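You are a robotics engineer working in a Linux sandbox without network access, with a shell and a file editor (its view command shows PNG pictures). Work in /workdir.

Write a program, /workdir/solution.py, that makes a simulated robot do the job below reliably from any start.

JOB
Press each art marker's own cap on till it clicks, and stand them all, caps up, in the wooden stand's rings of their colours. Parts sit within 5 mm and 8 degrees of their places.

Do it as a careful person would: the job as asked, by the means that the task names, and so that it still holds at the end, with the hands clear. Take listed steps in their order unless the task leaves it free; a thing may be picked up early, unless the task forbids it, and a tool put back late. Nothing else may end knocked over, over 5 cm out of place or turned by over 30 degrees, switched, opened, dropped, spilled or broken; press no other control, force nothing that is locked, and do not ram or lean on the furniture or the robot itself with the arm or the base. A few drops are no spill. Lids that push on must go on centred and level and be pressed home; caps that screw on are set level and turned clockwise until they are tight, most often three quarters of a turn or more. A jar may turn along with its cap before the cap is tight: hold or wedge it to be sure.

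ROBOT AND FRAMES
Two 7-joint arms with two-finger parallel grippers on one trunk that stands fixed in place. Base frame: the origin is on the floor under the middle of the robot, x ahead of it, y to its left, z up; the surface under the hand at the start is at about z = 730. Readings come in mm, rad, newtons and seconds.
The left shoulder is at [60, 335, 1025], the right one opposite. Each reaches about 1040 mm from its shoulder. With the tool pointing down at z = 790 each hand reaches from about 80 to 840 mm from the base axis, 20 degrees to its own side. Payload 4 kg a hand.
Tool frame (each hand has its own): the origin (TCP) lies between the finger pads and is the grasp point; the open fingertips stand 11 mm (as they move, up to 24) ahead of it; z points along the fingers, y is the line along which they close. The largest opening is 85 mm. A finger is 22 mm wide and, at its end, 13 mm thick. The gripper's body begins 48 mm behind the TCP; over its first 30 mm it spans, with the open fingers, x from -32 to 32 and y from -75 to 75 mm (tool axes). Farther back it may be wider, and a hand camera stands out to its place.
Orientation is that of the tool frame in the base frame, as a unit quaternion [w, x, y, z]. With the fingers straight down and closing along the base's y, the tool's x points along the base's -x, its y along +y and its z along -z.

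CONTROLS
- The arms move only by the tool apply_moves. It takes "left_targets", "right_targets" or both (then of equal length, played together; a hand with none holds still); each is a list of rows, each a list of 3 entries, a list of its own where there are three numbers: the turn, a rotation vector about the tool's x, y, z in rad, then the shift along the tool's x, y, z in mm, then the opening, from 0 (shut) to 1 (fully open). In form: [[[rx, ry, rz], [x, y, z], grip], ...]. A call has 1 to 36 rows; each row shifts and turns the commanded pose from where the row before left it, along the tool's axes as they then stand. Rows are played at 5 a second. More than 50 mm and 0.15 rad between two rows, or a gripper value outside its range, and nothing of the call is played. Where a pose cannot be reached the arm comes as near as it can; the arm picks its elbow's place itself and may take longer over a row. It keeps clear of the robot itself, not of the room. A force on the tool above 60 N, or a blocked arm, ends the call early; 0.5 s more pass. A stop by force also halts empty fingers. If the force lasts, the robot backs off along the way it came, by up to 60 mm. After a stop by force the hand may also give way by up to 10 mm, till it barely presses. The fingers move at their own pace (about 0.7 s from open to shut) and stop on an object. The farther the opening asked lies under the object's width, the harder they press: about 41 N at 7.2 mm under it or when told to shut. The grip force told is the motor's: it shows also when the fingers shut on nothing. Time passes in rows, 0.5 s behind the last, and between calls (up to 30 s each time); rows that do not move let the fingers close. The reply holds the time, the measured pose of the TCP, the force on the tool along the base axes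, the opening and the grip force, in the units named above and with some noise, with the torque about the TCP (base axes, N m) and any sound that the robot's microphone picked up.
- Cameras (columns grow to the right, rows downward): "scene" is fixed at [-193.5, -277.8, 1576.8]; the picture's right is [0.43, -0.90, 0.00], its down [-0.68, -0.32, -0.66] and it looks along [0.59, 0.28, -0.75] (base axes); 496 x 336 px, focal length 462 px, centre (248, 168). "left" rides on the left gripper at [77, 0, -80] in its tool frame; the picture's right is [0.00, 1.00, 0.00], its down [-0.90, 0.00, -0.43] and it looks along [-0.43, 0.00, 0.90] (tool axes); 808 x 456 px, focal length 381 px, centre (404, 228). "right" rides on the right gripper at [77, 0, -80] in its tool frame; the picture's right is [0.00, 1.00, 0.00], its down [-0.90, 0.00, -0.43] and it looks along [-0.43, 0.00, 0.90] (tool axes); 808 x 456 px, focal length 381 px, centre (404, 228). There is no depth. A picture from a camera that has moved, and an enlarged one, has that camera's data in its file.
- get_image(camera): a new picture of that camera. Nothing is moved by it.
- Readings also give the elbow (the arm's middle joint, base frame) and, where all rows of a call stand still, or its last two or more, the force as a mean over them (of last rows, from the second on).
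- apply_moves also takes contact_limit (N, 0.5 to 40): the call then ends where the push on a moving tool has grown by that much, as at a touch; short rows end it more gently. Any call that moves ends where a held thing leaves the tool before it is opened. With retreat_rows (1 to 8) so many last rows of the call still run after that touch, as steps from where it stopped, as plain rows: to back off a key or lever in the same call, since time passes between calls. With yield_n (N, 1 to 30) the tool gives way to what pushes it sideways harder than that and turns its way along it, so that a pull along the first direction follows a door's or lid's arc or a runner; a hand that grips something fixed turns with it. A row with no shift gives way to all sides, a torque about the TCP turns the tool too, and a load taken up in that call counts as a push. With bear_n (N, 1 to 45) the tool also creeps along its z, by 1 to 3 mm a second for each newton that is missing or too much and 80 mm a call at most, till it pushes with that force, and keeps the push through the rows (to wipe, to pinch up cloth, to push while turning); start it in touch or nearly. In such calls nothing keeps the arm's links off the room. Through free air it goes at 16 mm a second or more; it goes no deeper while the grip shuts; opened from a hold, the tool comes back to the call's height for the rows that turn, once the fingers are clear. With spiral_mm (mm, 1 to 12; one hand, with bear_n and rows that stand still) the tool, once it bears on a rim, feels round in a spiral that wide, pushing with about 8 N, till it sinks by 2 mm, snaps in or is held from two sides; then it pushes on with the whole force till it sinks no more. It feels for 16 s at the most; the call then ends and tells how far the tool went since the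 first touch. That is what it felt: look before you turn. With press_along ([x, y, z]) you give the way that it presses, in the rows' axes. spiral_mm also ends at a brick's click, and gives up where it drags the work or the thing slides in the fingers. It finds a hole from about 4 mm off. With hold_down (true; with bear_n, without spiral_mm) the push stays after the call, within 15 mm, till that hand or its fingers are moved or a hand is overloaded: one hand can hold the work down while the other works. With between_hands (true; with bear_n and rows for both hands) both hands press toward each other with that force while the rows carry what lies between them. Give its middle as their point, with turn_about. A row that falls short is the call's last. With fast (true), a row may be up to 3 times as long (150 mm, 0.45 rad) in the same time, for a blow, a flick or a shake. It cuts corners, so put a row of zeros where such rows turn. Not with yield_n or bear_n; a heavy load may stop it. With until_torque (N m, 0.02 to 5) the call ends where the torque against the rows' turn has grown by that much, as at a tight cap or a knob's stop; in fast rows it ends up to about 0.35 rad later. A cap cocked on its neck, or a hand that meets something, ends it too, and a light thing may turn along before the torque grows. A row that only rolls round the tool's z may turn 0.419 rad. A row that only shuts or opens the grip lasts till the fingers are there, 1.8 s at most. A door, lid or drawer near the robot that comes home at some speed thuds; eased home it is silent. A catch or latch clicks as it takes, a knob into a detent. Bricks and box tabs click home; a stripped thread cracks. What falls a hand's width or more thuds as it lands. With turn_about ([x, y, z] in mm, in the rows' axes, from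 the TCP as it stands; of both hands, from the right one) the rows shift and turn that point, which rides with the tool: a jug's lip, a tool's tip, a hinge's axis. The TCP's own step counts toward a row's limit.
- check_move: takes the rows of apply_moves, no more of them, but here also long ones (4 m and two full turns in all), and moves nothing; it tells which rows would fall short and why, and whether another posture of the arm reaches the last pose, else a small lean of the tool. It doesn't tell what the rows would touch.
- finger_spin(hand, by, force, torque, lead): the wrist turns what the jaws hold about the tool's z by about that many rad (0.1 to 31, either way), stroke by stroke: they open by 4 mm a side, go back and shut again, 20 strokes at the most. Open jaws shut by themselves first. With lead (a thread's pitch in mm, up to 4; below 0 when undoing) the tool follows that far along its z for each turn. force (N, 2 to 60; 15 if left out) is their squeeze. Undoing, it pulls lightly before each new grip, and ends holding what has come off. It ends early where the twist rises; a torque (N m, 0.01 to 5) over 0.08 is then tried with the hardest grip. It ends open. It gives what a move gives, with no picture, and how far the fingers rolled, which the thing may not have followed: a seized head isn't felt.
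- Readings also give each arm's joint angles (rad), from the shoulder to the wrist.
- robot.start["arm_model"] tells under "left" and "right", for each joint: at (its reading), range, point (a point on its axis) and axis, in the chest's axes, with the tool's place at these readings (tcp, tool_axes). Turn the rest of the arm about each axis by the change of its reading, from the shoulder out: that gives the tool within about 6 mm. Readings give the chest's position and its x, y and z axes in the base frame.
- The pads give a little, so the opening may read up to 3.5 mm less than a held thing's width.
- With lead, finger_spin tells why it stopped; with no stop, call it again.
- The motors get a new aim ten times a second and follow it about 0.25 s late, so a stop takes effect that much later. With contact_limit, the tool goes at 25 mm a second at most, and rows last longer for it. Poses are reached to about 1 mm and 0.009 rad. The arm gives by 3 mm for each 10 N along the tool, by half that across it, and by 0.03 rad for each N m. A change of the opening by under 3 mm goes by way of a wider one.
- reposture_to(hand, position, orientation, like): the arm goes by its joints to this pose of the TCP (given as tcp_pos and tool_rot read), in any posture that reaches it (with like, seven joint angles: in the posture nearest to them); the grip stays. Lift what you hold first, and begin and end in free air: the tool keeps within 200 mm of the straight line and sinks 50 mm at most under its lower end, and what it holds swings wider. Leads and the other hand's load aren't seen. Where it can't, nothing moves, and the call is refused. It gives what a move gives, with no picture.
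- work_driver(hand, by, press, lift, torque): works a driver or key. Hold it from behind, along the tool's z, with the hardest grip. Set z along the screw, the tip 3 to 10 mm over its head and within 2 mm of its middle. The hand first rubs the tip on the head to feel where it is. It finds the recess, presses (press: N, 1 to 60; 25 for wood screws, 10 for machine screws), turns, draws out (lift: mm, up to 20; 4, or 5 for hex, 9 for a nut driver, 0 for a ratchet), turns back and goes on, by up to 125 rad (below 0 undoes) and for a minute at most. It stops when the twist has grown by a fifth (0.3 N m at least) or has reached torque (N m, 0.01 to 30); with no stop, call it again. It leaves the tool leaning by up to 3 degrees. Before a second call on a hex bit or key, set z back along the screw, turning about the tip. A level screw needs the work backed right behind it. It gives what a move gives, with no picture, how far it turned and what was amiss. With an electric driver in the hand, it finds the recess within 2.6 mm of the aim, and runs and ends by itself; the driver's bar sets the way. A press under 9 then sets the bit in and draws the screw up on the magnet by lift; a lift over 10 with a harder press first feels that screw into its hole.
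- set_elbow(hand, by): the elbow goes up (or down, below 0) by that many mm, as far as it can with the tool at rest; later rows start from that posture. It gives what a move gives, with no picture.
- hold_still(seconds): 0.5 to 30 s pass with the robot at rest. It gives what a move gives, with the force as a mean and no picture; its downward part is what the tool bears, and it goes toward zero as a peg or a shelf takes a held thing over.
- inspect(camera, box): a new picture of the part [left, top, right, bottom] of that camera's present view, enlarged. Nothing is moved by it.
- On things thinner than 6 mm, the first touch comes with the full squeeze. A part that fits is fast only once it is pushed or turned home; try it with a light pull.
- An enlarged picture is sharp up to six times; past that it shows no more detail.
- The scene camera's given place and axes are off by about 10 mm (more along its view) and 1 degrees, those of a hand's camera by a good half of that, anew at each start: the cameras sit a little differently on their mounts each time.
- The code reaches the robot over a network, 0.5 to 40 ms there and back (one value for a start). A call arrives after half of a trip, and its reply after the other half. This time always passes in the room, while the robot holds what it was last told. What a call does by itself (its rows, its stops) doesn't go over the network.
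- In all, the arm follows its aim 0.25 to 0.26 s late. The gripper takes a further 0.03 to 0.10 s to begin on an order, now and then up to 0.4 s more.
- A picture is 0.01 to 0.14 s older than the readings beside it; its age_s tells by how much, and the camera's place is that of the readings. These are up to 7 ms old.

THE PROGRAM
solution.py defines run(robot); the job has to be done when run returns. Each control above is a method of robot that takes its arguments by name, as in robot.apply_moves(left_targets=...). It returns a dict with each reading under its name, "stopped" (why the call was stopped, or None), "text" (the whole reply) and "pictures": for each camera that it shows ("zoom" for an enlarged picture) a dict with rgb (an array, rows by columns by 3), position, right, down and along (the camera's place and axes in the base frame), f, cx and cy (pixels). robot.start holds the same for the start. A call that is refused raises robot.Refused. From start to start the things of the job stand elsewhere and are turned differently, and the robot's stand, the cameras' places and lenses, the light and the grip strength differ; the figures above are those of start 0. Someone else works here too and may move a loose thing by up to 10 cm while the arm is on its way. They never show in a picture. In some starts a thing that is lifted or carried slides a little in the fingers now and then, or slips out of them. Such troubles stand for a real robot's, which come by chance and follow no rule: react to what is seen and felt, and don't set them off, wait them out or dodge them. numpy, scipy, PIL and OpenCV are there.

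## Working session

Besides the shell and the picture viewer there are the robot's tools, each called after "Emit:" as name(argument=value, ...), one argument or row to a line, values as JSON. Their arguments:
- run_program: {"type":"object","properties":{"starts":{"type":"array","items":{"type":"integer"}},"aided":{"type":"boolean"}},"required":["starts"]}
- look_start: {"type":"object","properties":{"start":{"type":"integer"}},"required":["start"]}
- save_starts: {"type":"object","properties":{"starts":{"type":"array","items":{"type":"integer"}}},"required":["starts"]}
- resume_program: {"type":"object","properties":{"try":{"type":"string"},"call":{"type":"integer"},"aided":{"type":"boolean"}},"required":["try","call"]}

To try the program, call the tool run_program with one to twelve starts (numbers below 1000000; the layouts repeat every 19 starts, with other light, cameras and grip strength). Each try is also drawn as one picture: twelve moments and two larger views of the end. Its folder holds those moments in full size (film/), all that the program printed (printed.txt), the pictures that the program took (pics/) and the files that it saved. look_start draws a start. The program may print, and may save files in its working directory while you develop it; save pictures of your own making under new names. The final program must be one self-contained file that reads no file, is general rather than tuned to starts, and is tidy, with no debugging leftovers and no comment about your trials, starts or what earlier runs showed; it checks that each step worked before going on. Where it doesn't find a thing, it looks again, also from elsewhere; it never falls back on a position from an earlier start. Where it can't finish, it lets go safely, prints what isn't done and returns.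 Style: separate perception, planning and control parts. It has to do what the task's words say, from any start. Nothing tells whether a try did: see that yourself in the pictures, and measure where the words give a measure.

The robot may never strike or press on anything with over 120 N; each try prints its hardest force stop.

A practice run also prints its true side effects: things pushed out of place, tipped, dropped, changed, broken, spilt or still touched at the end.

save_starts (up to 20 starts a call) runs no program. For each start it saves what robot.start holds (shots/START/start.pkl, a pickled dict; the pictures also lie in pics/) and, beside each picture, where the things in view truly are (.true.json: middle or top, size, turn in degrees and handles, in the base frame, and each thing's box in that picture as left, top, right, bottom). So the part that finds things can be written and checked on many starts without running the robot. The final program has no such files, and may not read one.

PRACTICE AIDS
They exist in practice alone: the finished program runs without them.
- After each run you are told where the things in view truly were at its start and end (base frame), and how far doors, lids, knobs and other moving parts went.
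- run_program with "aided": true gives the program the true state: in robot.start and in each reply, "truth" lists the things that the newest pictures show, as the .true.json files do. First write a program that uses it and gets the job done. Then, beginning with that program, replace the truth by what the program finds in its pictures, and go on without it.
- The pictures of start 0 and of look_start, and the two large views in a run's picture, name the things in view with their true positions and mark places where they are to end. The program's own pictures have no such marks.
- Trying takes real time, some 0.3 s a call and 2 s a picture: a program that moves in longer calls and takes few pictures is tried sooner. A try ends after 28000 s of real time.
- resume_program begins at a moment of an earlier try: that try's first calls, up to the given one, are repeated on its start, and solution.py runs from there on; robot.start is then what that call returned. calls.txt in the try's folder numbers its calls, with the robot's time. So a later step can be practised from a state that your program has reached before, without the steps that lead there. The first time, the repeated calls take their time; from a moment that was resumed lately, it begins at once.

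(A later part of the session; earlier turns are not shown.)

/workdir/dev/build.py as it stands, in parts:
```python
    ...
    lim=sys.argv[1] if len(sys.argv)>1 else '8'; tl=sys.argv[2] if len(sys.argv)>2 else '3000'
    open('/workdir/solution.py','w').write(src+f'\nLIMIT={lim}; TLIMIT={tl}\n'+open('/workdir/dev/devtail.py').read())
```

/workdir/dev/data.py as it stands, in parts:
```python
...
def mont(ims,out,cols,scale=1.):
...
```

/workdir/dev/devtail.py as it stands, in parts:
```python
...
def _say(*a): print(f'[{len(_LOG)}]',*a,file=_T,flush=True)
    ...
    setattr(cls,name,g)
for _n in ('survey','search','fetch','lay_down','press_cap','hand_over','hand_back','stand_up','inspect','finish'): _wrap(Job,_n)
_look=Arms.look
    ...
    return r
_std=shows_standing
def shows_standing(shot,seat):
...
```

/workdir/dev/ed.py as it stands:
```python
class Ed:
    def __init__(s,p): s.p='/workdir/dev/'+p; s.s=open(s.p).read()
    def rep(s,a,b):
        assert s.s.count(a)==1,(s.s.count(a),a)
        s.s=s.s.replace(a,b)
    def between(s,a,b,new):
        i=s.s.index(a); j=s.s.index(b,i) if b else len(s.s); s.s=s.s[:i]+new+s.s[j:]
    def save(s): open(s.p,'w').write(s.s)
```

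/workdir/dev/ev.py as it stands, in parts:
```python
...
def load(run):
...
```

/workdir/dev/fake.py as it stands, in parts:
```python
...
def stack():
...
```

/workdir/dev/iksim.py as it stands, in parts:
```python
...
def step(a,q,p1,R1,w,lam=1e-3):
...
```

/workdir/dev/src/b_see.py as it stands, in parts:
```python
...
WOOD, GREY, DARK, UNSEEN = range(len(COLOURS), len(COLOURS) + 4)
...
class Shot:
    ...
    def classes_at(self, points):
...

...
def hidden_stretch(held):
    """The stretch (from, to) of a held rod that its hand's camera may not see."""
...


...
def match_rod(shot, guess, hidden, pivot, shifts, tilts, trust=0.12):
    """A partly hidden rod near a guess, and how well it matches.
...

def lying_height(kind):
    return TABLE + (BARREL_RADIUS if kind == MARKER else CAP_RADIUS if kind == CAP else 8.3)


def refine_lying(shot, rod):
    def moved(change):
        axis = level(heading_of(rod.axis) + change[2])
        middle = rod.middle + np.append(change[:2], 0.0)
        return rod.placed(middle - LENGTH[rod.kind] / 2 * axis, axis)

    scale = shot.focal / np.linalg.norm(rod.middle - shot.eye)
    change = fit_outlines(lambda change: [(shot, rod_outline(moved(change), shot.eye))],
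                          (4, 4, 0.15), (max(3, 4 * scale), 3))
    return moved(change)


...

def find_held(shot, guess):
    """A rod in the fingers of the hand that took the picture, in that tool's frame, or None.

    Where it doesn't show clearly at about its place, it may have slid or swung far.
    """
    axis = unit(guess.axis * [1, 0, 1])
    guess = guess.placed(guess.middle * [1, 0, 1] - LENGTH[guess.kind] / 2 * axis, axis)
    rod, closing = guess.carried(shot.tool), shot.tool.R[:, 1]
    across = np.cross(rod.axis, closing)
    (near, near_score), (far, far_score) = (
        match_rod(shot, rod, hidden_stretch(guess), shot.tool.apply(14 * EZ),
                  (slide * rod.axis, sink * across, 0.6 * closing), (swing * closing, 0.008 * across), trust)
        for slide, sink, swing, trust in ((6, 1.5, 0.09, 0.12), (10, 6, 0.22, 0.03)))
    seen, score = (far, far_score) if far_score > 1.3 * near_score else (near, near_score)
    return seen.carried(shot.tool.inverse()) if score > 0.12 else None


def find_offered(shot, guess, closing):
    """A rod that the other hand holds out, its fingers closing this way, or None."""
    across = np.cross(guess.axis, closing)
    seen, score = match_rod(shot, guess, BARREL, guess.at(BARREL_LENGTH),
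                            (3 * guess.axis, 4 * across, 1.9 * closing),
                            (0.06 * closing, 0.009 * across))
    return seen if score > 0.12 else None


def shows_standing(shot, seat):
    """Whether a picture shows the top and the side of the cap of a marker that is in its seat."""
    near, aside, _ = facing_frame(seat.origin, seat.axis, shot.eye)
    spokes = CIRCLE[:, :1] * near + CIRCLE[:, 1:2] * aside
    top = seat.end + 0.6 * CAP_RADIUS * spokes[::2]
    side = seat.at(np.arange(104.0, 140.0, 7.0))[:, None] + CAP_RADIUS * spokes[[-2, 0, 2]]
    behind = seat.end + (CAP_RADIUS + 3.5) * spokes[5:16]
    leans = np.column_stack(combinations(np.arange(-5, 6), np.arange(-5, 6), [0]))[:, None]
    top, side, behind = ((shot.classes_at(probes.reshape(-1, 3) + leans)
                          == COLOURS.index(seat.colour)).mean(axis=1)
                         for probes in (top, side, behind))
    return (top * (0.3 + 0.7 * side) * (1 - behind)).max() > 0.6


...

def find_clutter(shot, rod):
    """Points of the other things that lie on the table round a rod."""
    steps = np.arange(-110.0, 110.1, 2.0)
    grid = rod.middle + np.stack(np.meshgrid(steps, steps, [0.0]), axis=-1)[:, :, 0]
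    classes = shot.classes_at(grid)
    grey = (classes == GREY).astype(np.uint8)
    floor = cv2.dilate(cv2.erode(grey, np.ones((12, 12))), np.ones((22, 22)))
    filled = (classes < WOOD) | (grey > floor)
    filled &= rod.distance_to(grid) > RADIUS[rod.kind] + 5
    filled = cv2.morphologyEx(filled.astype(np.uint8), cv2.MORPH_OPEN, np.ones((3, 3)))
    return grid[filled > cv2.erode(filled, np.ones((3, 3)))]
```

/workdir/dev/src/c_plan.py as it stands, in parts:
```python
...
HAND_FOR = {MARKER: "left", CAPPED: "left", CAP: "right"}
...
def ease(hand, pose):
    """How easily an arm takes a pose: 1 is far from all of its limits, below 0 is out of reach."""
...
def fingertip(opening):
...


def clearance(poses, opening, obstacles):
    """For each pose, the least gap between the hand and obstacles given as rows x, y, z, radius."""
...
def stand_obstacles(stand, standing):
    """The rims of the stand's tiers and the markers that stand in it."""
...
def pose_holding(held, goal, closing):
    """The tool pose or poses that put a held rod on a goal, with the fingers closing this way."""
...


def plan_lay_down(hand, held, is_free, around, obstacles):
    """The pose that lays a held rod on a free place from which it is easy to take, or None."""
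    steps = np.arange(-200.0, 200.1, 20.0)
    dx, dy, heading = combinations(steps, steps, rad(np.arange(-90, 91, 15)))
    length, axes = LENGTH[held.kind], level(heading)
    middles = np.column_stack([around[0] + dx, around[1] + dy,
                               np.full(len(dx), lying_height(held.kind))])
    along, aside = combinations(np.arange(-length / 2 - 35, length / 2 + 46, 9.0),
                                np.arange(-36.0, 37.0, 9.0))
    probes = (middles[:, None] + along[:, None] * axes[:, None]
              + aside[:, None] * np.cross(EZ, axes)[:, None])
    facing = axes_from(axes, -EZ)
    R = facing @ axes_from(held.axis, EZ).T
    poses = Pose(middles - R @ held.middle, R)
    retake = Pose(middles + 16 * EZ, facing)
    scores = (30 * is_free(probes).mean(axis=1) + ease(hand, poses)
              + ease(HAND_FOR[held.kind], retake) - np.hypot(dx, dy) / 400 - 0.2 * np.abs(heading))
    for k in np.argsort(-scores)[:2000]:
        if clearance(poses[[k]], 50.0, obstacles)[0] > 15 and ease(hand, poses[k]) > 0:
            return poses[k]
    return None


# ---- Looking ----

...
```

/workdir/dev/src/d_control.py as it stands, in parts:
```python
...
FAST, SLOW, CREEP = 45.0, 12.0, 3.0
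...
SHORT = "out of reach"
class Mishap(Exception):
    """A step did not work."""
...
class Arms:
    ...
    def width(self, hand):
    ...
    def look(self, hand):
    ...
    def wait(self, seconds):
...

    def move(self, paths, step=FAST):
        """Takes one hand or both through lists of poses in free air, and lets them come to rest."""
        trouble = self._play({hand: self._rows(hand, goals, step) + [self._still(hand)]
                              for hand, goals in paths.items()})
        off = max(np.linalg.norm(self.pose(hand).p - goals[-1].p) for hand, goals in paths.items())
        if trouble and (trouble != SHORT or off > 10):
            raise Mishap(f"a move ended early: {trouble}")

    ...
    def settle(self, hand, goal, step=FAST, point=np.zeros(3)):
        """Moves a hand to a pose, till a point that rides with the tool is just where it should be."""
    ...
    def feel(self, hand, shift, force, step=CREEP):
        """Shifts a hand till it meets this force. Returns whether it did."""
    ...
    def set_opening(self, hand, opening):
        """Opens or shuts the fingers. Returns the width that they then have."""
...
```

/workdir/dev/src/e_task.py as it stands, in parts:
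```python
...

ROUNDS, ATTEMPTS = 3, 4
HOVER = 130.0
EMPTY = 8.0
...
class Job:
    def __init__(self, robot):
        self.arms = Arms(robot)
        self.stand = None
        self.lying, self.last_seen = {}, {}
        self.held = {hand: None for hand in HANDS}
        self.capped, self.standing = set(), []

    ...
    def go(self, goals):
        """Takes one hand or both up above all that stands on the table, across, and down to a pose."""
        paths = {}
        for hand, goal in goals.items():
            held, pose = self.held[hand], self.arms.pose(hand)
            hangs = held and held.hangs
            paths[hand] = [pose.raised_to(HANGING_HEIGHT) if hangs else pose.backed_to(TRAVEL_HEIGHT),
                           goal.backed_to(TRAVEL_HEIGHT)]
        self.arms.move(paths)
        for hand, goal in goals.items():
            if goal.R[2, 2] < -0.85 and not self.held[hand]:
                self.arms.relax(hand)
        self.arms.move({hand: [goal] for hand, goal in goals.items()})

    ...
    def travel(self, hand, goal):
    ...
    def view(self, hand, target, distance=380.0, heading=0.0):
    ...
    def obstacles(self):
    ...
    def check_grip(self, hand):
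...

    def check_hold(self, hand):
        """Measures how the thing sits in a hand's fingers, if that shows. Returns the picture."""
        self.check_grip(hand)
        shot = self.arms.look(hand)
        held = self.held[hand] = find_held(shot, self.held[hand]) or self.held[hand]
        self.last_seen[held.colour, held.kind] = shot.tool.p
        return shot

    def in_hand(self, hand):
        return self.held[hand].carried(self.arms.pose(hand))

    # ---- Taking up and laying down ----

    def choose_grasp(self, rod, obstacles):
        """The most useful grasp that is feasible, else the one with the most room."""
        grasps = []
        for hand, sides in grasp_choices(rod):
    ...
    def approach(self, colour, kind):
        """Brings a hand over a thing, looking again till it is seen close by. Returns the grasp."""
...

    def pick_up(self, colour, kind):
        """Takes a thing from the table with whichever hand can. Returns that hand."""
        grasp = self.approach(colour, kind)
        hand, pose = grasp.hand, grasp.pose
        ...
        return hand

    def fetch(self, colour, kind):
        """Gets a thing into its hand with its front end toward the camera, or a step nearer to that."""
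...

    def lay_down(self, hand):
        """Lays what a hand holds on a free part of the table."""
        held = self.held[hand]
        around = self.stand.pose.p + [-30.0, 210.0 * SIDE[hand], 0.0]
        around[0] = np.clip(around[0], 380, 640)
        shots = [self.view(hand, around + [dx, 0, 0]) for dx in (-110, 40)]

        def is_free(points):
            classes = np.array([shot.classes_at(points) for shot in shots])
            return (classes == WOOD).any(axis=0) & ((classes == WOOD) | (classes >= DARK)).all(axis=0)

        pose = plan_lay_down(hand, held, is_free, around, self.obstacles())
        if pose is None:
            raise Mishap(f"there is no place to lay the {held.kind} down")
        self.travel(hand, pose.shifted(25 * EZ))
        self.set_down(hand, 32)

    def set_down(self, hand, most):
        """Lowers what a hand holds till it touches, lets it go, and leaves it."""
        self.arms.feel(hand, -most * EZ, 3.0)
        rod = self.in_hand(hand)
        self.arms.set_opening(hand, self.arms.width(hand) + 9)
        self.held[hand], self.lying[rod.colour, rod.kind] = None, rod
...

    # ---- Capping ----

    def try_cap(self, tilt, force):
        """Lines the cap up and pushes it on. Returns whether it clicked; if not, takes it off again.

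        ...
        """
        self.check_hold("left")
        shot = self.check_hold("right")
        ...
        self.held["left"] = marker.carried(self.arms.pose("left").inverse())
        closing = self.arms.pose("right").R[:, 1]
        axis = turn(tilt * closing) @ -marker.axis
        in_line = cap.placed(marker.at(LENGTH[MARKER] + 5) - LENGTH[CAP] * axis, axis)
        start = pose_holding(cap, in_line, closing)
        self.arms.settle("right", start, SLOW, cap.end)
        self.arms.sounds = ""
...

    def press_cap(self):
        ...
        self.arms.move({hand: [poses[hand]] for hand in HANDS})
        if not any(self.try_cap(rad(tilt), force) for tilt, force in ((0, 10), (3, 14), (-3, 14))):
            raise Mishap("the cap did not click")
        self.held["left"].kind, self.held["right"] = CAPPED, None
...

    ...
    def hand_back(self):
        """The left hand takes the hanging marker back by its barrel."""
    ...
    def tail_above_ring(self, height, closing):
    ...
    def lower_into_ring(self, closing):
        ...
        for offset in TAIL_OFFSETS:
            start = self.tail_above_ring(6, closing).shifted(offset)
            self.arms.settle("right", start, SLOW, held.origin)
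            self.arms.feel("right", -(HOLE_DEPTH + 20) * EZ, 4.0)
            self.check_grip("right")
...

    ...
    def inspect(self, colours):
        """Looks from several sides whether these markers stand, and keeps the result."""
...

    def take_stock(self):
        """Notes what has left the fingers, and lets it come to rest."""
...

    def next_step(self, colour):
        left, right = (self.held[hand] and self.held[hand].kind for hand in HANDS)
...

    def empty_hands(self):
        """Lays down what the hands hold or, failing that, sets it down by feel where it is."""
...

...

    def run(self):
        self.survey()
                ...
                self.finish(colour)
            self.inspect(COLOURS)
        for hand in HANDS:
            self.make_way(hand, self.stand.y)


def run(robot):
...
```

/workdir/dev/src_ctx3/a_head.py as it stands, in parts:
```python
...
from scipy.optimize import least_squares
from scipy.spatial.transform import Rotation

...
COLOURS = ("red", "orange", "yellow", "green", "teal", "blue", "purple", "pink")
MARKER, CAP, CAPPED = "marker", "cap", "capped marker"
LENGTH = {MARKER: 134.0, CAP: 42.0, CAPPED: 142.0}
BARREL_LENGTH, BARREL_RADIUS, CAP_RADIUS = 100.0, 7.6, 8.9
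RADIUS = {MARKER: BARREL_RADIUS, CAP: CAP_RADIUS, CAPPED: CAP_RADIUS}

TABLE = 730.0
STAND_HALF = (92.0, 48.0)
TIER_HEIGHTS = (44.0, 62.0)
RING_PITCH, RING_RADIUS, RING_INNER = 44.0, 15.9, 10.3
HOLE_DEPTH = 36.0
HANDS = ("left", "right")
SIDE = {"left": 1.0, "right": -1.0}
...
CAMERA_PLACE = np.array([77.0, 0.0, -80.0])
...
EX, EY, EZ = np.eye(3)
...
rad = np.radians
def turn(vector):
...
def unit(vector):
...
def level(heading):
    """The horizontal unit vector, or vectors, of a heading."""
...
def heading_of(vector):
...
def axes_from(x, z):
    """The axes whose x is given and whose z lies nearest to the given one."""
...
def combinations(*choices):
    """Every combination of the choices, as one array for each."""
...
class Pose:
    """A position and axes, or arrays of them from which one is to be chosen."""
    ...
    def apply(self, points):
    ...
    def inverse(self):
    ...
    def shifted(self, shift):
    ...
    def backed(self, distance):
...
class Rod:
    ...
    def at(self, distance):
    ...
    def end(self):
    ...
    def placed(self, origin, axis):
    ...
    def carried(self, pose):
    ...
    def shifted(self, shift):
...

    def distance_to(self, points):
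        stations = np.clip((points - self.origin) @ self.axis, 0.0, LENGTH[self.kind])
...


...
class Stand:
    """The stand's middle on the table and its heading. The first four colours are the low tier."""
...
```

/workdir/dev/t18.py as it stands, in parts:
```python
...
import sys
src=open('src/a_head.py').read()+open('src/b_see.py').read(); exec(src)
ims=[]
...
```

View /workdir/dev/scenes0.png

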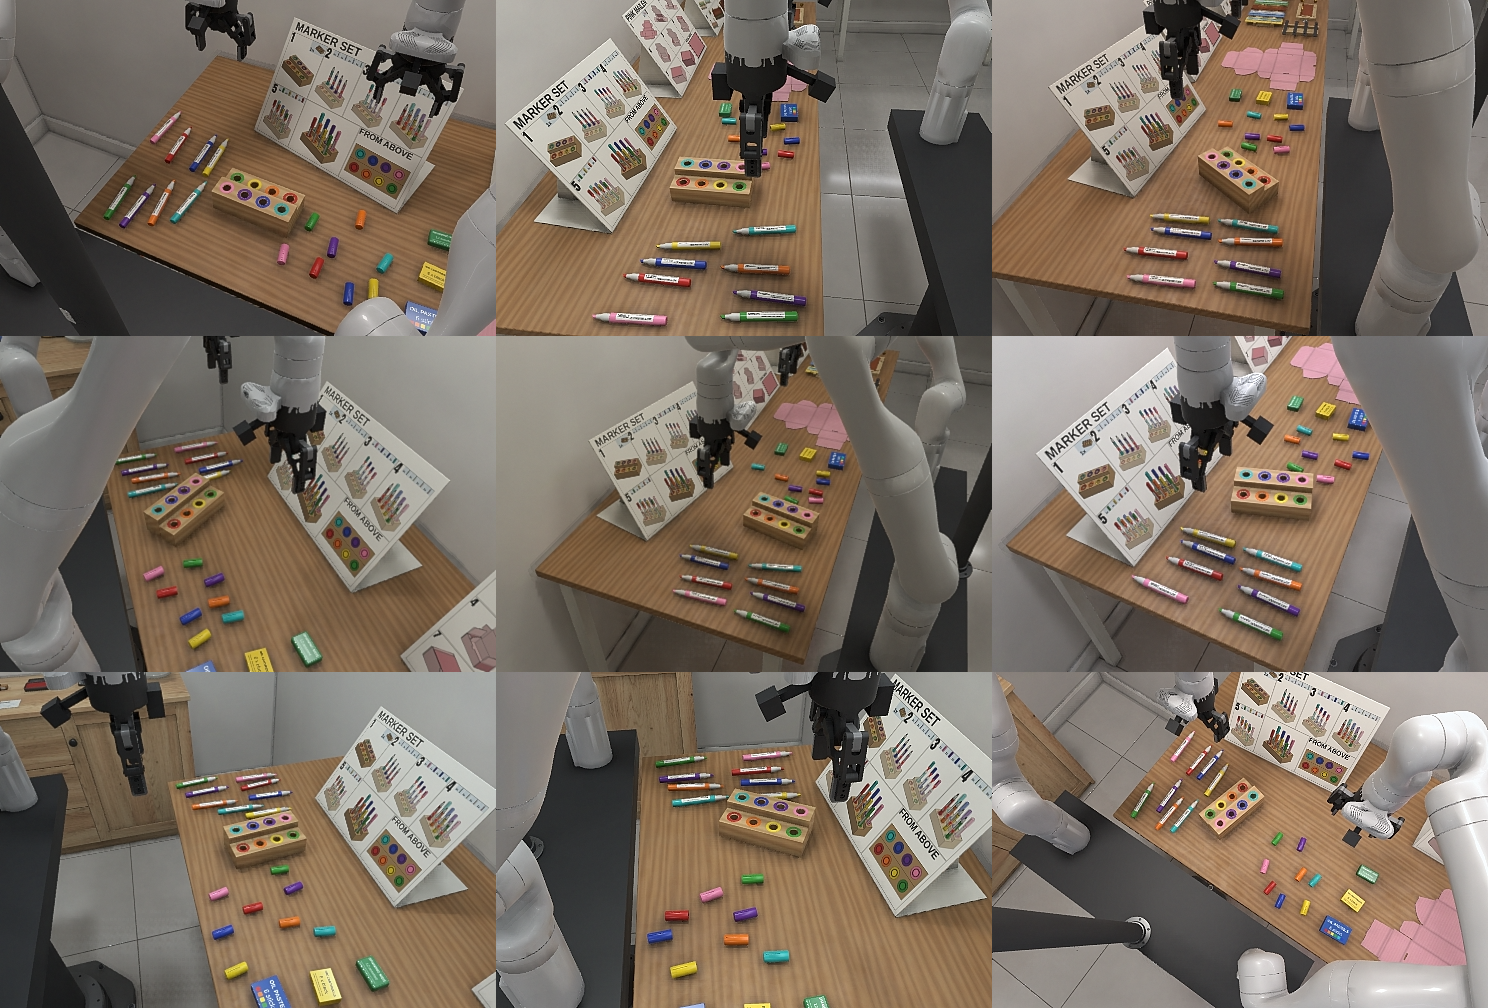

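```bash
cd /workdir/dev; cp -r src src_ctx4; python - <<'E'
from ed import Ed
e=Ed('src/a_head.py')
e.rep("from scipy.spatial.transform import Rotation","from scipy.spatial import KDTree\nfrom scipy.spatial.transform import Rotation")
e.save()

e=Ed('src/b_see.py')
e.between("def find_held(shot, guess):","def find_offered",'''def find_held(shot, guess):
    """A rod in the fingers of the hand that took the picture, in that tool's frame, or None.

    Where it doesn't show clearly at about its place, it may have slid or swung far.
    """
    axis = unit(guess.axis * [1, 0, 1])
    guess = guess.placed(guess.middle * [1, 0, 1] - LENGTH[guess.kind] / 2 * axis, axis)
    closing = shot.tool.R[:, 1]

    def match(rod, slide=6, sink=1.5, swing=0.09, trust=0.12):
        across = np.cross(rod.axis, closing)
        return match_rod(shot, rod, hidden_stretch(guess), shot.tool.apply(14 * EZ),
                         (slide * rod.axis, sink * across, 0.6 * closing),
                         (swing * closing, 0.008 * across), trust)

    seen, score = match(guess.carried(shot.tool))
    far, far_score = match(guess.carried(shot.tool), 10, 6, 0.22, 0.03)
    if far_score > score:
        far, far_score = max((far, far_score), match(far), key=lambda found: found[1])
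    if far_score > 1.3 * score:
        seen, score = far, far_score
    return seen.carried(shot.tool.inverse()) if score > 0.12 else None


''')
e.between("def find_clutter(shot, rod):",None,'''def level_grid(middle, half, step):
    steps = np.arange(-half, half + 0.1, step)
    return middle + np.stack(np.meshgrid(steps, steps, [0.0]), axis=-1)[:, :, 0]


def find_clutter(shot, rod):
    """Points of the other things that lie on the table round a rod."""
    grid = level_grid(rod.middle, 110.0, 2.0)
    classes = shot.classes_at(grid)
    grey = (classes == GREY).astype(np.uint8)
    floor = cv2.dilate(cv2.erode(grey, np.ones((12, 12))), np.ones((22, 22)))
    filled = (classes < WOOD) | (grey > floor)
    filled &= rod.distance_to(grid) > RADIUS[rod.kind] + 5
    filled = cv2.morphologyEx(filled.astype(np.uint8), cv2.MORPH_OPEN, np.ones((3, 3)))
    return grid[filled > cv2.erode(filled, np.ones((3, 3)))]


def find_taken(shots, middle):
    """Points round a place that are not bare table, and those of large pale things among them."""
    grid = level_grid(middle, 360.0, 4.0)
    classes = np.array([shot.classes_at(grid) for shot in shots])
    bare = (classes == WOOD).any(axis=0) & ((classes == WOOD) | (classes >= DARK)).all(axis=0)
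    taken = cv2.morphologyEx((~bare).astype(np.uint8), cv2.MORPH_OPEN, np.ones((2, 2))) > 0
    pale = cv2.blur((classes == GREY).any(axis=0).astype(np.float32), (15, 15)) > 0.55
    return grid[taken], grid[pale]
''')
e.save()

e=Ed('src/c_plan.py')
e.between("def plan_lay_down(","# ---- Looking ----",'''def has_slid(last, seen):
    return np.linalg.norm(seen.middle - last.middle) > 6 or seen.axis @ last.axis < np.cos(rad(9))


def plan_lay_down(hand, held, around, taken, bulky, obstacles):
    """The pose that lays a held rod on a free place from which it is easy to take, or None."""
    steps = np.arange(-160.0, 160.1, 16.0)
    dx, dy, heading = combinations(steps, steps, rad(np.arange(-90, 91, 15)))
    half, axes = LENGTH[held.kind] / 2, level(heading)
    middles = np.column_stack([around[0] + dx, around[1] + dy,
                               np.full(len(dx), lying_height(held.kind))])

    def room(points, first, last, enough):
        """The least distance on the table from some points to a stretch of each axis."""
        probes = middles[:, None] + np.linspace(first, last, 7)[:, None] * axes[:, None]
        gaps, _ = KDTree(points[:, :2]).query(probes[..., :2], distance_upper_bound=enough)
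        return np.minimum(gaps.min(axis=1), enough)

    slope = np.arcsin(held.axis[2])
    pitch = np.clip(slope, -0.3, 0.3)
    facing = axes_from(axes, -EZ)
    R = facing @ axes_from(unit(held.axis * [1, 1, 0]) + np.tan(pitch) * EZ, EZ).T
    poses = Pose(middles + half * abs(np.sin(slope - pitch)) * EZ - R @ held.middle, R)
    eases = np.minimum(ease(hand, poses), ease(hand, poses.backed(250)))
    retake = ease(HAND_FOR[held.kind], Pose(middles + 16 * EZ, facing))
    free = room(taken, -half, half, 40)
    scores = (free + 0.2 * room(bulky, -half, 100, 110) + 0.2 * room(obstacles, -half, 100, 90)
              + 6 * eases + 6 * retake - 0.02 * np.hypot(dx, dy) - 2 * np.abs(heading))
    for k in np.argsort(-scores):
        if free[k] > 16 and eases[k] > 0 and clearance(poses[[k]], 50.0, obstacles)[0] > 15:
            return poses[k]
    return None


''')
e.save()

e=Ed('src/d_control.py')
e.rep('''    def move(self, paths, step=FAST):''','''    def move(self, paths, step=FAST, slack=10.0):''')
e.rep("trouble != SHORT or off > 10)","trouble != SHORT or off > slack)")
e.save()

e=Ed('src/e_task.py')
e.rep("ROUNDS, ATTEMPTS = 3, 4","ROUNDS, ATTEMPTS = 3, 6")
e.rep('''        self.held = {hand: None for hand in HANDS}
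''','''        self.held, self.taken_at = {hand: None for hand in HANDS}, {}
''')
e.rep('''        self.arms.move(paths)
''','''        self.arms.move(paths, slack=40.0)
''')
e.between("    def check_hold(self, hand):","    def in_hand(",'''    def check_hold(self, hand):
        """Measures how the thing sits in a hand's fingers, if that shows. Returns the picture.

        A marker or cap that has slid is laid down, to be taken up afresh.
        """
        self.check_grip(hand)
        shot, last = self.arms.look(hand), self.held[hand]
        held = self.held[hand] = find_held(shot, last) or last
        self.last_seen[held.colour, held.kind] = shot.tool.p
        if has_slid(last, held):
            if held.kind != CAPPED:
                self.lay_down(hand)
            raise Mishap(f"the {held.kind} had slid in the {hand} hand")
        return shot

''')
e.between("    def pick_up(self, colour, kind):","    def fetch(",'''    def grip(self, grasp, rod):
        """Comes down on a rod, sees that it is still there, and shuts the fingers on it."""
        hand, pose = grasp.hand, grasp.pose
        self.arms.move({hand: [pose.backed(90), pose.backed(24)]}, 30.0)
        self.arms.settle(hand, pose.backed(24), point=fingertip(grasp.opening) * EZ)
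        if not shows_lying(self.arms.look(hand), rod):
            raise Mishap(f"the {rod.kind} was no longer in its place")
        self.arms.feel(hand, 27 * pose.R[:, 2], 4.0)
        if self.arms.pose(hand).p[2] > pose.p[2] + 4:
            raise Mishap(f"the fingers met something above the {rod.kind}")
        if abs(self.arms.set_opening(hand, 0) - grasp.width) > 3.5:
            self.arms.set_opening(hand, grasp.opening)
            raise Mishap(f"the fingers did not close on the {rod.kind}")

    def pick_up(self, colour, kind):
        """Takes a thing from the table with whichever hand can. Returns that hand."""
        grasp = self.approach(colour, kind)
        hand, pose = grasp.hand, grasp.pose
        try:
            self.grip(grasp, self.lying[colour, kind])
            self.held[hand] = self.lying.pop((colour, kind)).carried(self.arms.pose(hand).inverse())
            self.taken_at[hand], self.last_seen[colour, kind] = pose, pose.p
        finally:
            self.arms.move({hand: [pose.backed(HOVER)]}, 30.0)
        return hand

''')
e.between("    def lay_down(self, hand):","    # ---- Capping ----",'''    def lay_down(self, hand):
        """Lays what a hand holds on a free part of the table."""
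        held = self.held[hand]
        around = self.stand.pose.p + [-30.0, 230.0 * SIDE[hand], 0.0]
        around[0] = np.clip(around[0], 360, 640)
        shots = [self.view(hand, around + [dx, 0, 0]) for dx in (-110, 40)]
        pose = plan_lay_down(hand, held, around, *find_taken(shots, around), self.obstacles())
        if pose is None:
            raise Mishap(f"there is no place to lay the {held.kind} down")
        self.set_down(hand, pose)

    def set_down(self, hand, pose):
        """Lowers what a hand holds from above a pose till it touches, lets it go, and leaves it."""
        self.travel(hand, pose.shifted(50 * EZ))
        self.check_grip(hand)
        self.arms.feel(hand, -65 * EZ, 3.0)
        rod = self.in_hand(hand)
        self.arms.set_opening(hand, self.arms.width(hand) + 9)
        self.held[hand], self.lying[rod.colour, rod.kind] = None, rod.laid()
        self.arms.move({hand: [self.arms.pose(hand).backed(HOVER)]}, 30.0)

''')
e.rep("rad(5)","rad(5)") if False else None
e.between("    def try_cap(self, tilt, force):","        self.check_hold(\"left\")",'''    def try_cap(self, force):
        """Lines the cap up and pushes it on. Returns whether it clicked; if not, takes it off."""
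''')
e.rep('''        closing = self.arms.pose("right").R[:, 1]
        axis = turn(tilt * closing) @ -marker.axis
        in_line = cap.placed(marker.at(LENGTH[MARKER] + 5) - LENGTH[CAP] * axis, axis)
        start = pose_holding(cap, in_line, closing)
''','''        in_line = cap.placed(marker.at(LENGTH[MARKER] + 5 + LENGTH[CAP]), -marker.axis)
        start = pose_holding(cap, in_line, self.arms.pose("right").R[:, 1])
''')
e.rep('''        if not any(self.try_cap(rad(tilt), force) for tilt, force in ((0, 10), (3, 14), (-3, 14))):
''','''        if not (self.try_cap(10.0) or self.try_cap(14.0)):
            self.empty_hands()
''')
e.rep("start = self.tail_above_ring(6, closing).shifted(offset)","start = self.tail_above_ring(12, closing).shifted(offset)")
e.rep("-(HOLE_DEPTH + 20) * EZ, 4.0)","-(HOLE_DEPTH + 26) * EZ, 4.0)")
e.between("    def take_stock(self):","    def next_step",'''    def attempt(self, step, *arguments):
        """Does a step and notes what has left the fingers. Returns what went wrong, or None."""
        trouble = None
        try:
            step(*arguments)
        except Mishap as mishap:
            trouble = mishap
            print(f"A step did not work: {mishap}.")
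        for hand, held in self.held.items():
            if held and self.arms.width(hand) < EMPTY:
                print(f"The {held.colour} {held.kind} slipped out of the {hand} hand.")
                self.held[hand] = None
                self.arms.wait(2.0)
        return trouble

''')
e.between("    def empty_hands(self):","    def run(self):",'''    def put_back(self, hand):
        self.set_down(hand, self.taken_at[hand])

    def empty_hands(self):
        """Lays what the hands hold on free places or, failing that, where they last took a thing."""
        for put_down in (self.lay_down, self.lay_down, self.put_back, self.put_back):
            if self.held["right"] and self.held["right"].hangs:
                self.attempt(self.hand_back)
            for hand in HANDS:
                if self.held[hand] and not self.held[hand].hangs:
                    self.attempt(put_down, hand)
        if any(self.held.values()):
            raise Mishap("a hand could not be emptied")

    def finish(self, colour):
        """Works on one colour till its marker stands or too much has gone wrong."""
        mishaps = 0
        for _ in range(4 * ATTEMPTS):
            if colour in self.standing or mishaps >= ATTEMPTS:
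                break
            trouble = self.attempt(self.next_step, colour)
            mishaps += ATTEMPTS if isinstance(trouble, Lost) else bool(trouble)
        self.empty_hands()

''')
e.rep("            self.inspect(COLOURS)\n","            self.attempt(self.inspect, COLOURS)\n")
e.save()

e=Ed('src/a_head.py')
e.rep('''RADIUS = {MARKER: BARREL_RADIUS, CAP: CAP_RADIUS, CAPPED: CAP_RADIUS}

TABLE = 730.0
''','''RADIUS = {MARKER: BARREL_RADIUS, CAP: CAP_RADIUS, CAPPED: CAP_RADIUS}

TABLE = 730.0
LYING_HEIGHT = {MARKER: TABLE + BARREL_RADIUS, CAP: TABLE + CAP_RADIUS, CAPPED: TABLE + 8.3}
''')
e.rep('''    def distance_to(self, points):''','''    def laid(self):
        """The rod as it comes to lie on the table below."""
        axis = level(heading_of(self.axis))
        middle = np.append(self.middle[:2], LYING_HEIGHT[self.kind])
        return self.placed(middle - LENGTH[self.kind] / 2 * axis, axis)

    def distance_to(self, points):''')
e.save()
e=Ed('src/b_see.py')
e.between("def lying_height(kind):","def refine_lying","")
e.rep("lying_height(kind)","LYING_HEIGHT[kind]")
e.rep("def shows_standing(shot, seat):",'''def shows_lying(shot, rod):
    """Whether a picture from right above a rod, with the fingers before it, shows it in place."""
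    return True


def shows_standing(shot, seat):''')
e.save()
e=Ed('src/c_plan.py')
e.rep("lying_height(held.kind)","LYING_HEIGHT[held.kind]")
e.save()
E
cat lib.py; cat slides.py; python slides.py 009 010 011 | head -70
```

```text
import glob as _g
exec('\n'.join(open(f).read() for f in sorted(_g.glob('/workdir/dev/src/*.py'))))
np.set_printoptions(precision=1,suppress=True,linewidth=220)
"""large changes between in-hand fits, odd feels and mishaps, from traces"""
import sys,glob,re,numpy as np
for run in sys.argv[1:]:
  for d in sorted(glob.glob(f'/workdir/runs/{run}*')):
    print(d.split('/')[-1]); step=''
    for l in open(d+'/trace.txt'):
        l=l.rstrip()
        if '] > ' in l: step=' '.join(l.split()[2:5])
        m=re.search(r'held .* d \[(.*?)\] daxis \[(.*?)\] score (.*)',l)
        if m:
            dd,da=(np.array(x.split(),float) for x in m.groups()[:2])
            if np.abs(dd).max()>4.5 or np.abs(da).max()>4.5 or float(m[3])<0.3: print('   ',step[:22].ljust(22),l[:150])
        elif re.search('NOT SEEN|MISHAP finish|REFUSED|thud|FORCED|left the tool|out of reach|Error',l) and 'standing' not in l or 'MISHAP' in l: print('   ',step[:22].ljust(22),l[:150])
009_start0
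    press_cap t=91 sw      [64]    held cap mid [ 2.3  0.  18.3] d [0.6 0.  0.4] daxis [0.  7.7 0.1] score 0.77
    press_cap t=91 sw      [72]    held marker mid [ 3.5  0.1 20.9] d [1.2 0.1 3.5] daxis [-0.   7.6 -0.1] score 0.42
    press_cap t=91 sw      [85] MISHAP press_cap the cap did not click
    press_cap t=141 sw     [110] MISHAP press_cap the cap did not click
    fetch green marker         if rep.get('t',0)>TLIMIT: raise TimeoutError('time limit of the trial')
    fetch green marker     TimeoutError: time limit of the trial
009_start13
    hand_over t=114 sw     [68]    held capped marker mid [-5.   0.1 17.3] d [-10.1   0.2  -0.7] daxis [ 0.  -2.6 -0.2] score 0.36
    stand_up t=126 sw      [79]    held capped marker mid [ 0.7  0.3 81.2] d [-3.3 -1.   5.7] daxis [-1.3  0.3  0.1] score 0.44
    stand_up t=126 sw      [81]    held capped marker mid [-1.3  0.6 88. ] d [-2.   0.3  6.8] daxis [ 0.4  0.6 -0. ] score 0.56
    hand_over t=216 sw     [128]    held capped marker mid [-1.9 -0.  19.2] d [-7.9  0.1 -0.9] daxis [ 0.  -5.9  0. ] score 0.57
    stand_up t=229 sw      [142]    held capped marker mid [ 2.3  0.5 85.3] d [-2.1 -1.  10.8] daxis [-1.  -1.6  0.1] score 0.48
    stand_up t=229 sw          if rep.get('t',0)>TLIMIT: raise TimeoutError('time limit of the trial')
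    stand_up t=229 sw      TimeoutError: time limit of the trial
009_start6
    stand_up t=130 sw      [87]    held capped marker mid [ 3.5  0.8 79.9] d [-0.6 -1.5  4.9] daxis [-1.4  1.   0.1] score 0.66
    inspect t=255 sw           if rep.get('t',0)>TLIMIT: raise TimeoutError('time limit of the trial')
    inspect t=255 sw       TimeoutError: time limit of the trial
010_start1
    hand_over t=109 sw     [64]    !! apply_moves ['right hand out of reach, approached as far as the arm can: row 8 (row 8: joint 6 at its end (1 is at the shoulder); short by 
    hand_over t=109 sw     [64] MISHAP hand_over a move ended early: out of reach
    stand_up t=628 sw      [378]    held capped marker mid [ 5.5  0.7 66.3] d [ 1.1 -0.2 -8.4] daxis [-0.4  2.5  0.1] score 0.42
    stand_up t=628 sw      [388] MISHAP stand_up the marker did not go into its ring
    stand_up t=674 sw      [391]    held capped marker NOT SEEN
    stand_up t=674 sw      [391] MISHAP stand_up the capped marker was not seen in the right hand
    stand_up t=676 sw      [394]    held capped marker mid [ 1.   0.9 63.7] d [-4.5  0.2 -2.7] daxis [-0.8 -4.7  0.1] score 0.16
    hand_over t=854 sw     [493]    held capped marker mid [ 4.8 -0.  20.1] d [ 1.3 -0.3  0.3] daxis [ 0.  -0.8 -0.1] score 0.19
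    search blue capped     [609] MISHAP search the capped marker was not found
    search blue capped     [609] MISHAP fetch the capped marker was not found
    search blue marker     [680] MISHAP search the marker was not found
    search blue marker     [680] MISHAP fetch the marker was not found
    search blue marker     [750] MISHAP search the marker was not found
    search blue marker     [750] MISHAP fetch the marker was not found
    search blue marker     [820] MISHAP search the marker was not found
    search blue marker     [820] MISHAP fetch the marker was not found
    search blue marker     [890] MISHAP search the marker was not found
    search blue marker     [890] MISHAP fetch the marker was not found
    search blue marker     [960] MISHAP search the marker was not found
    search blue marker     [960] MISHAP fetch the marker was not found
010_start16
    press_cap t=90 sw      [50]    held marker mid [-1.2  0.1 15.8] d [-0.5  0.1  0.1] daxis [ 0.  -1.  -0.1] score 0.18
    press_cap t=193 sw     [115]    held marker mid [ 0.7  0.1 18.9] d [-0.2  0.1 -0.1] daxis [-0.  0.  0.] score 0.22
    press_cap t=289 sw     [175]    held marker mid [ 2.1  0.1 16.7] d [-0.  -0.1 -0. ] daxis [-0.  -0.2  0. ] score 0.23
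    press_cap t=383 sw     [233]    held marker mid [ 1.  -0.1 19.1] d [-0.7 -0.1  1.9] daxis [0.  1.1 0.1] score 0.16
    hand_over t=407 sw     [242]    held capped marker mid [ 5.5 -0.  18. ] d [ 1.3 -0.   0.2] daxis [ 0.  -4.9  0.3] score 0.59
    press_cap t=480 sw     [293]    held marker mid [-1.2 -0.2 18.2] d [-0.3 -0.2  0.3] daxis [ 0.  -0.3 -0.2] score 0.21
    stand_up t=521 sw      [317]    held capped marker mid [ 5.4  0.8 76.1] d [0.3 0.4 2.1] daxis [-0.9  0.2  0.1] score 0.23
    press_cap t=577 sw     [354]    held marker mid [-1.  -0.1 16.3] d [-0.2 -0.1 -0. ] daxis [-0.  -0.6  0.1] score 0.23
    stand_up t=616 sw      [376]    held capped marker mid [-3.6  0.9 77.7] d [-8.4  0.6  1.5] daxis [-1.  -8.2  0. ] score 0.16
    stand_up t=616 sw      [383] MISHAP stand_up the marker did not go into its ring
    stand_up t=664 sw      [386]    held capped marker mid [ 5.7  0.8 76.3] d [ 9.3 -0.1 -1.4] daxis [-0.6  8.1 -0.1] score 0.12
    stand_up t=664 sw      [394] MISHAP stand_up the marker did not go into its ring
    stand_up t=706 sw      [397]    held capped marker mid [23.4  0.  70.4] d [17.7 -0.8 -5.9] daxis [ 1.  16.7 -0.4] score 0.66
    fetch purple cap       [420]    !! apply_moves ['heard: thud', 'stopped in row 5 (left hand): the held thing left the tool; the commanded pose is now the measured one']
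    fetch purple cap       [420] MISHAP fetch a move ended early: stopped in row 5 (left hand): the held thing left the tool; the commanded pose is now the measured one
    press_cap t=775 sw     [450]    held marker mid [ 1.5 -0.3 18.5] d [-0.  -0.3  0.3] daxis [0.2 0.2 0.7] score 0.17
    press_cap t=869 sw     [506]    held marker mid [ 1.  0. 16.] d [-0.3 -0.1  0.1] daxis [-0.  -0.5  0.1] score 0.29
    hand_over t=894 sw     [519]    held capped marker mid [ 5.7 -0.1 16.6] d [ 1.9 -0.3 -0.1] daxis [-0.   0.5 -0.1] score 0.20
010_start18
    fetch blue marker      [339] MISHAP fetch the fingers did not close on the marker
    stand_up t=644 sw      [394]    held capped marker NOT SEEN
    stand_up t=644 sw      [394] MISHAP stand_up the capped marker was not seen in the right hand
    stand_up t=657 sw      [397]    held capped marker NOT SEEN
    stand_up t=657 sw      [397] MISHAP stand_up the capped marker was not seen in the right hand
    stand_up t=660 sw      [400]    held capped marker NOT SEEN
    stand_up t=660 sw      [400] MISHAP stand_up the capped marker was not seen in the right hand
    stand_up t=663 sw      [403]    held capped marker NOT SEEN
    stand_up t=663 sw      [403] MISHAP stand_up the capped marker was not seen in the right hand
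    stand_up t=666 sw      [406]    held capped marker NOT SEEN
```

```bash
cd /workdir/dev; python - <<'E'
from ed import Ed
e=Ed('src/e_task.py')
e.between("    def put_back(self, hand):","    def finish(self, colour):",'''    def empty_hands(self):
        for put_down in 3 * [self.lay_down] + 2 * [self.put_back]:
            for hand in HANDS:
                if self.held[hand]:
                    self.attempt(put_down, hand)
        if any(self.held.values()):
            raise Mishap("a hand could not be emptied")

''')
e.rep('''        """Lays what a hand holds on a free part of the table."""
        held = self.held[hand]
''','''        """Lays what a hand holds on a free part of the table."""
        if self.held[hand].hangs:
            self.hand_back()
            hand = "left"
        held = self.held[hand]
''')
e.rep('''    def set_down(self, hand, pose):''','''    def put_back(self, hand):
        """Sets down what a hand holds where that hand last took a thing."""
        pose = self.taken_at[hand]
        rod = self.held[hand].carried(pose)
        self.set_down(hand, pose.shifted(max(TABLE - min(rod.origin[2], rod.end[2]), 0.0) * EZ))

    def set_down(self, hand, pose):''')
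e.save()
e=Ed('devtail.py')
e.rep("_std=shows_standing",'''_lying=shows_lying
def shows_lying(shot,rod):
    r=_lying(shot,rod); _EV[-1]['target']=(rod.colour,rod.kind,rod.origin,rod.axis)
    if not r: _say('   lying',rod.colour,rod.kind,'NOT SEEN')
    return r
_std=shows_standing''')
e.rep("'lay_down','press_cap'","'lay_down','put_back','press_cap'")
e.save()
E
python slides.py 011 | grep -E '^011|held' | grep -v 'left the tool' | cut -c1-150 | head -50
cat > t21.py <<'E'
"""lay-down plans on recorded pictures"""
from ev import *
import sys,time
ims=[]
for run in sys.argv[1:]:
    E,log=load(run); L=[e for e in E if 'lay_down' in e.where]
    for a,b in list(zip(L[::2],L[1::2]))[:6:2]+list(zip(L[::2],L[1::2]))[3:4]:
        hand=a.hand; held=a.rod(hand); st=Stand(*a.stand)
        around=st.pose.p+[-30.0,230*SIDE[hand],0]; around[0]=np.clip(around[0],360,640)
        t=time.time(); taken,bulky=find_taken([a.shot,b.shot],around); obs=stand_obstacles(st,a.standing)
        pose=plan_lay_down(hand,held,around,taken,bulky,obs); t=time.time()-t
        im=np.full((364,364,3),(150,110,70),np.uint8)
        px=lambda p:(int(182-(p[1]-around[1])/2),int(182-(p[0]-around[0])/2))
        for P,c in((taken,(60,60,60)),(bulky,(255,255,255)),(obs,(0,0,255))):
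            for p in P: cv2.circle(im,px(p),1,c,-1)
        if pose is not None:
            r=held.carried(pose); cv2.line(im,px(r.origin),px(r.end),(255,0,0),7); cv2.circle(im,px(pose.apply(CAMERA_PLACE)),5,(255,255,0),-1)
        cv2.putText(im,f'{run[4:]} {a.call} {t:.1f}s',(4,18),0,0.6,(0,255,0),2); ims.append(im)
mont(ims,'m.png',4,1)
E
python t21.py 011_start9 011_start11 011_start2
```

```text
011_start11
    press_cap t=458 sw     [280]    held marker mid [ 2.2 -0.1 18.9] d [ 0.2 -0.1  0.1] daxis [0.  0.2 0.1] score 0.22
    press_cap t=458 sw     [281]    held cap mid [-7.5  0.1 16.1] d [-7.5 -0.1 -0.4] daxis [0.  6.  0.2] score 0.59
    press_cap t=458 sw     [285]    held marker mid [ 2.1 -0.1 19.1] d [ 1.9 -0.1 -1. ] daxis [-0.  -0.2 -0.1] score 0.27
    press_cap t=458 sw     [286]    held cap mid [-5.4 -0.  17.5] d [ 2.1 -0.1  1.3] daxis [ 0.  19.7 -0.1] score 0.67
    press_cap t=458 sw     [292]    held cap mid [-5.2 -0.1 21.6] d [ 0.2 -0.   4.1] daxis [0.2 8.2 0.3] score 0.83
011_start12
    hand_over t=1145 sw    [679]    held capped marker mid [ 3.7 -0.4 18.8] d [ 1.3 -0.7 -0. ] daxis [-0.1  6.   0.7] score 0.22
011_start2
    stand_up t=781 sw      [472]    held capped marker NOT SEEN
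011_start5
    hand_over t=323 sw     [194]    held capped marker mid [ 9.6  0.1 22.6] d [ 5.  -0.2  1.5] daxis [-0.   2.3  0. ] score 0.43
    stand_up t=340 sw      [206]    held capped marker mid [ 5.8 -0.5 81.1] d [ 0.9 -0.1  6.6] daxis [ 0.5  0.  -0. ] score 0.91
    hand_over t=1111 sw    [649]    held capped marker NOT SEEN
011_start8
    stand_up t=328 sw      [200]    held capped marker NOT SEEN
011_start9
    fetch blue marker      [529]    held marker mid [16.1 -0.6 19.3] d [15.6 -1.3 -0. ] daxis [-0.2 16.7  0.6] score 0.20
    press_cap t=953 sw     [567]    held marker mid [16.4 -0.6 17.6] d [ 0.3 -0.  -1.7] daxis [-0.1  4.3 -0.1] score 0.15
    press_cap t=953 sw     [573]    held marker mid [55.   0.  17.5] d [38.6  0.6 -0.1] daxis [-0.1 -4.6 -1. ] score 0.44
    press_cap t=996 sw     [590]    held marker mid [54.7  0.  29.7] d [-0.6 -0.1  9. ] daxis [-0.1 -9.3  0.1] score 0.49
    hand_over t=1209 sw    [720]    held capped marker mid [ 8.1 -0.1 17.3] d [ 4.9 -0.8 -0.1] daxis [-0.  -1.4  0.1] score 0.31
    stand_up t=1227 sw     [733]    held capped marker mid [ 5.1  0.8 79.8] d [0.3 0.9 4.9] daxis [-1.2 -0.1  0.1] score 1.00
```

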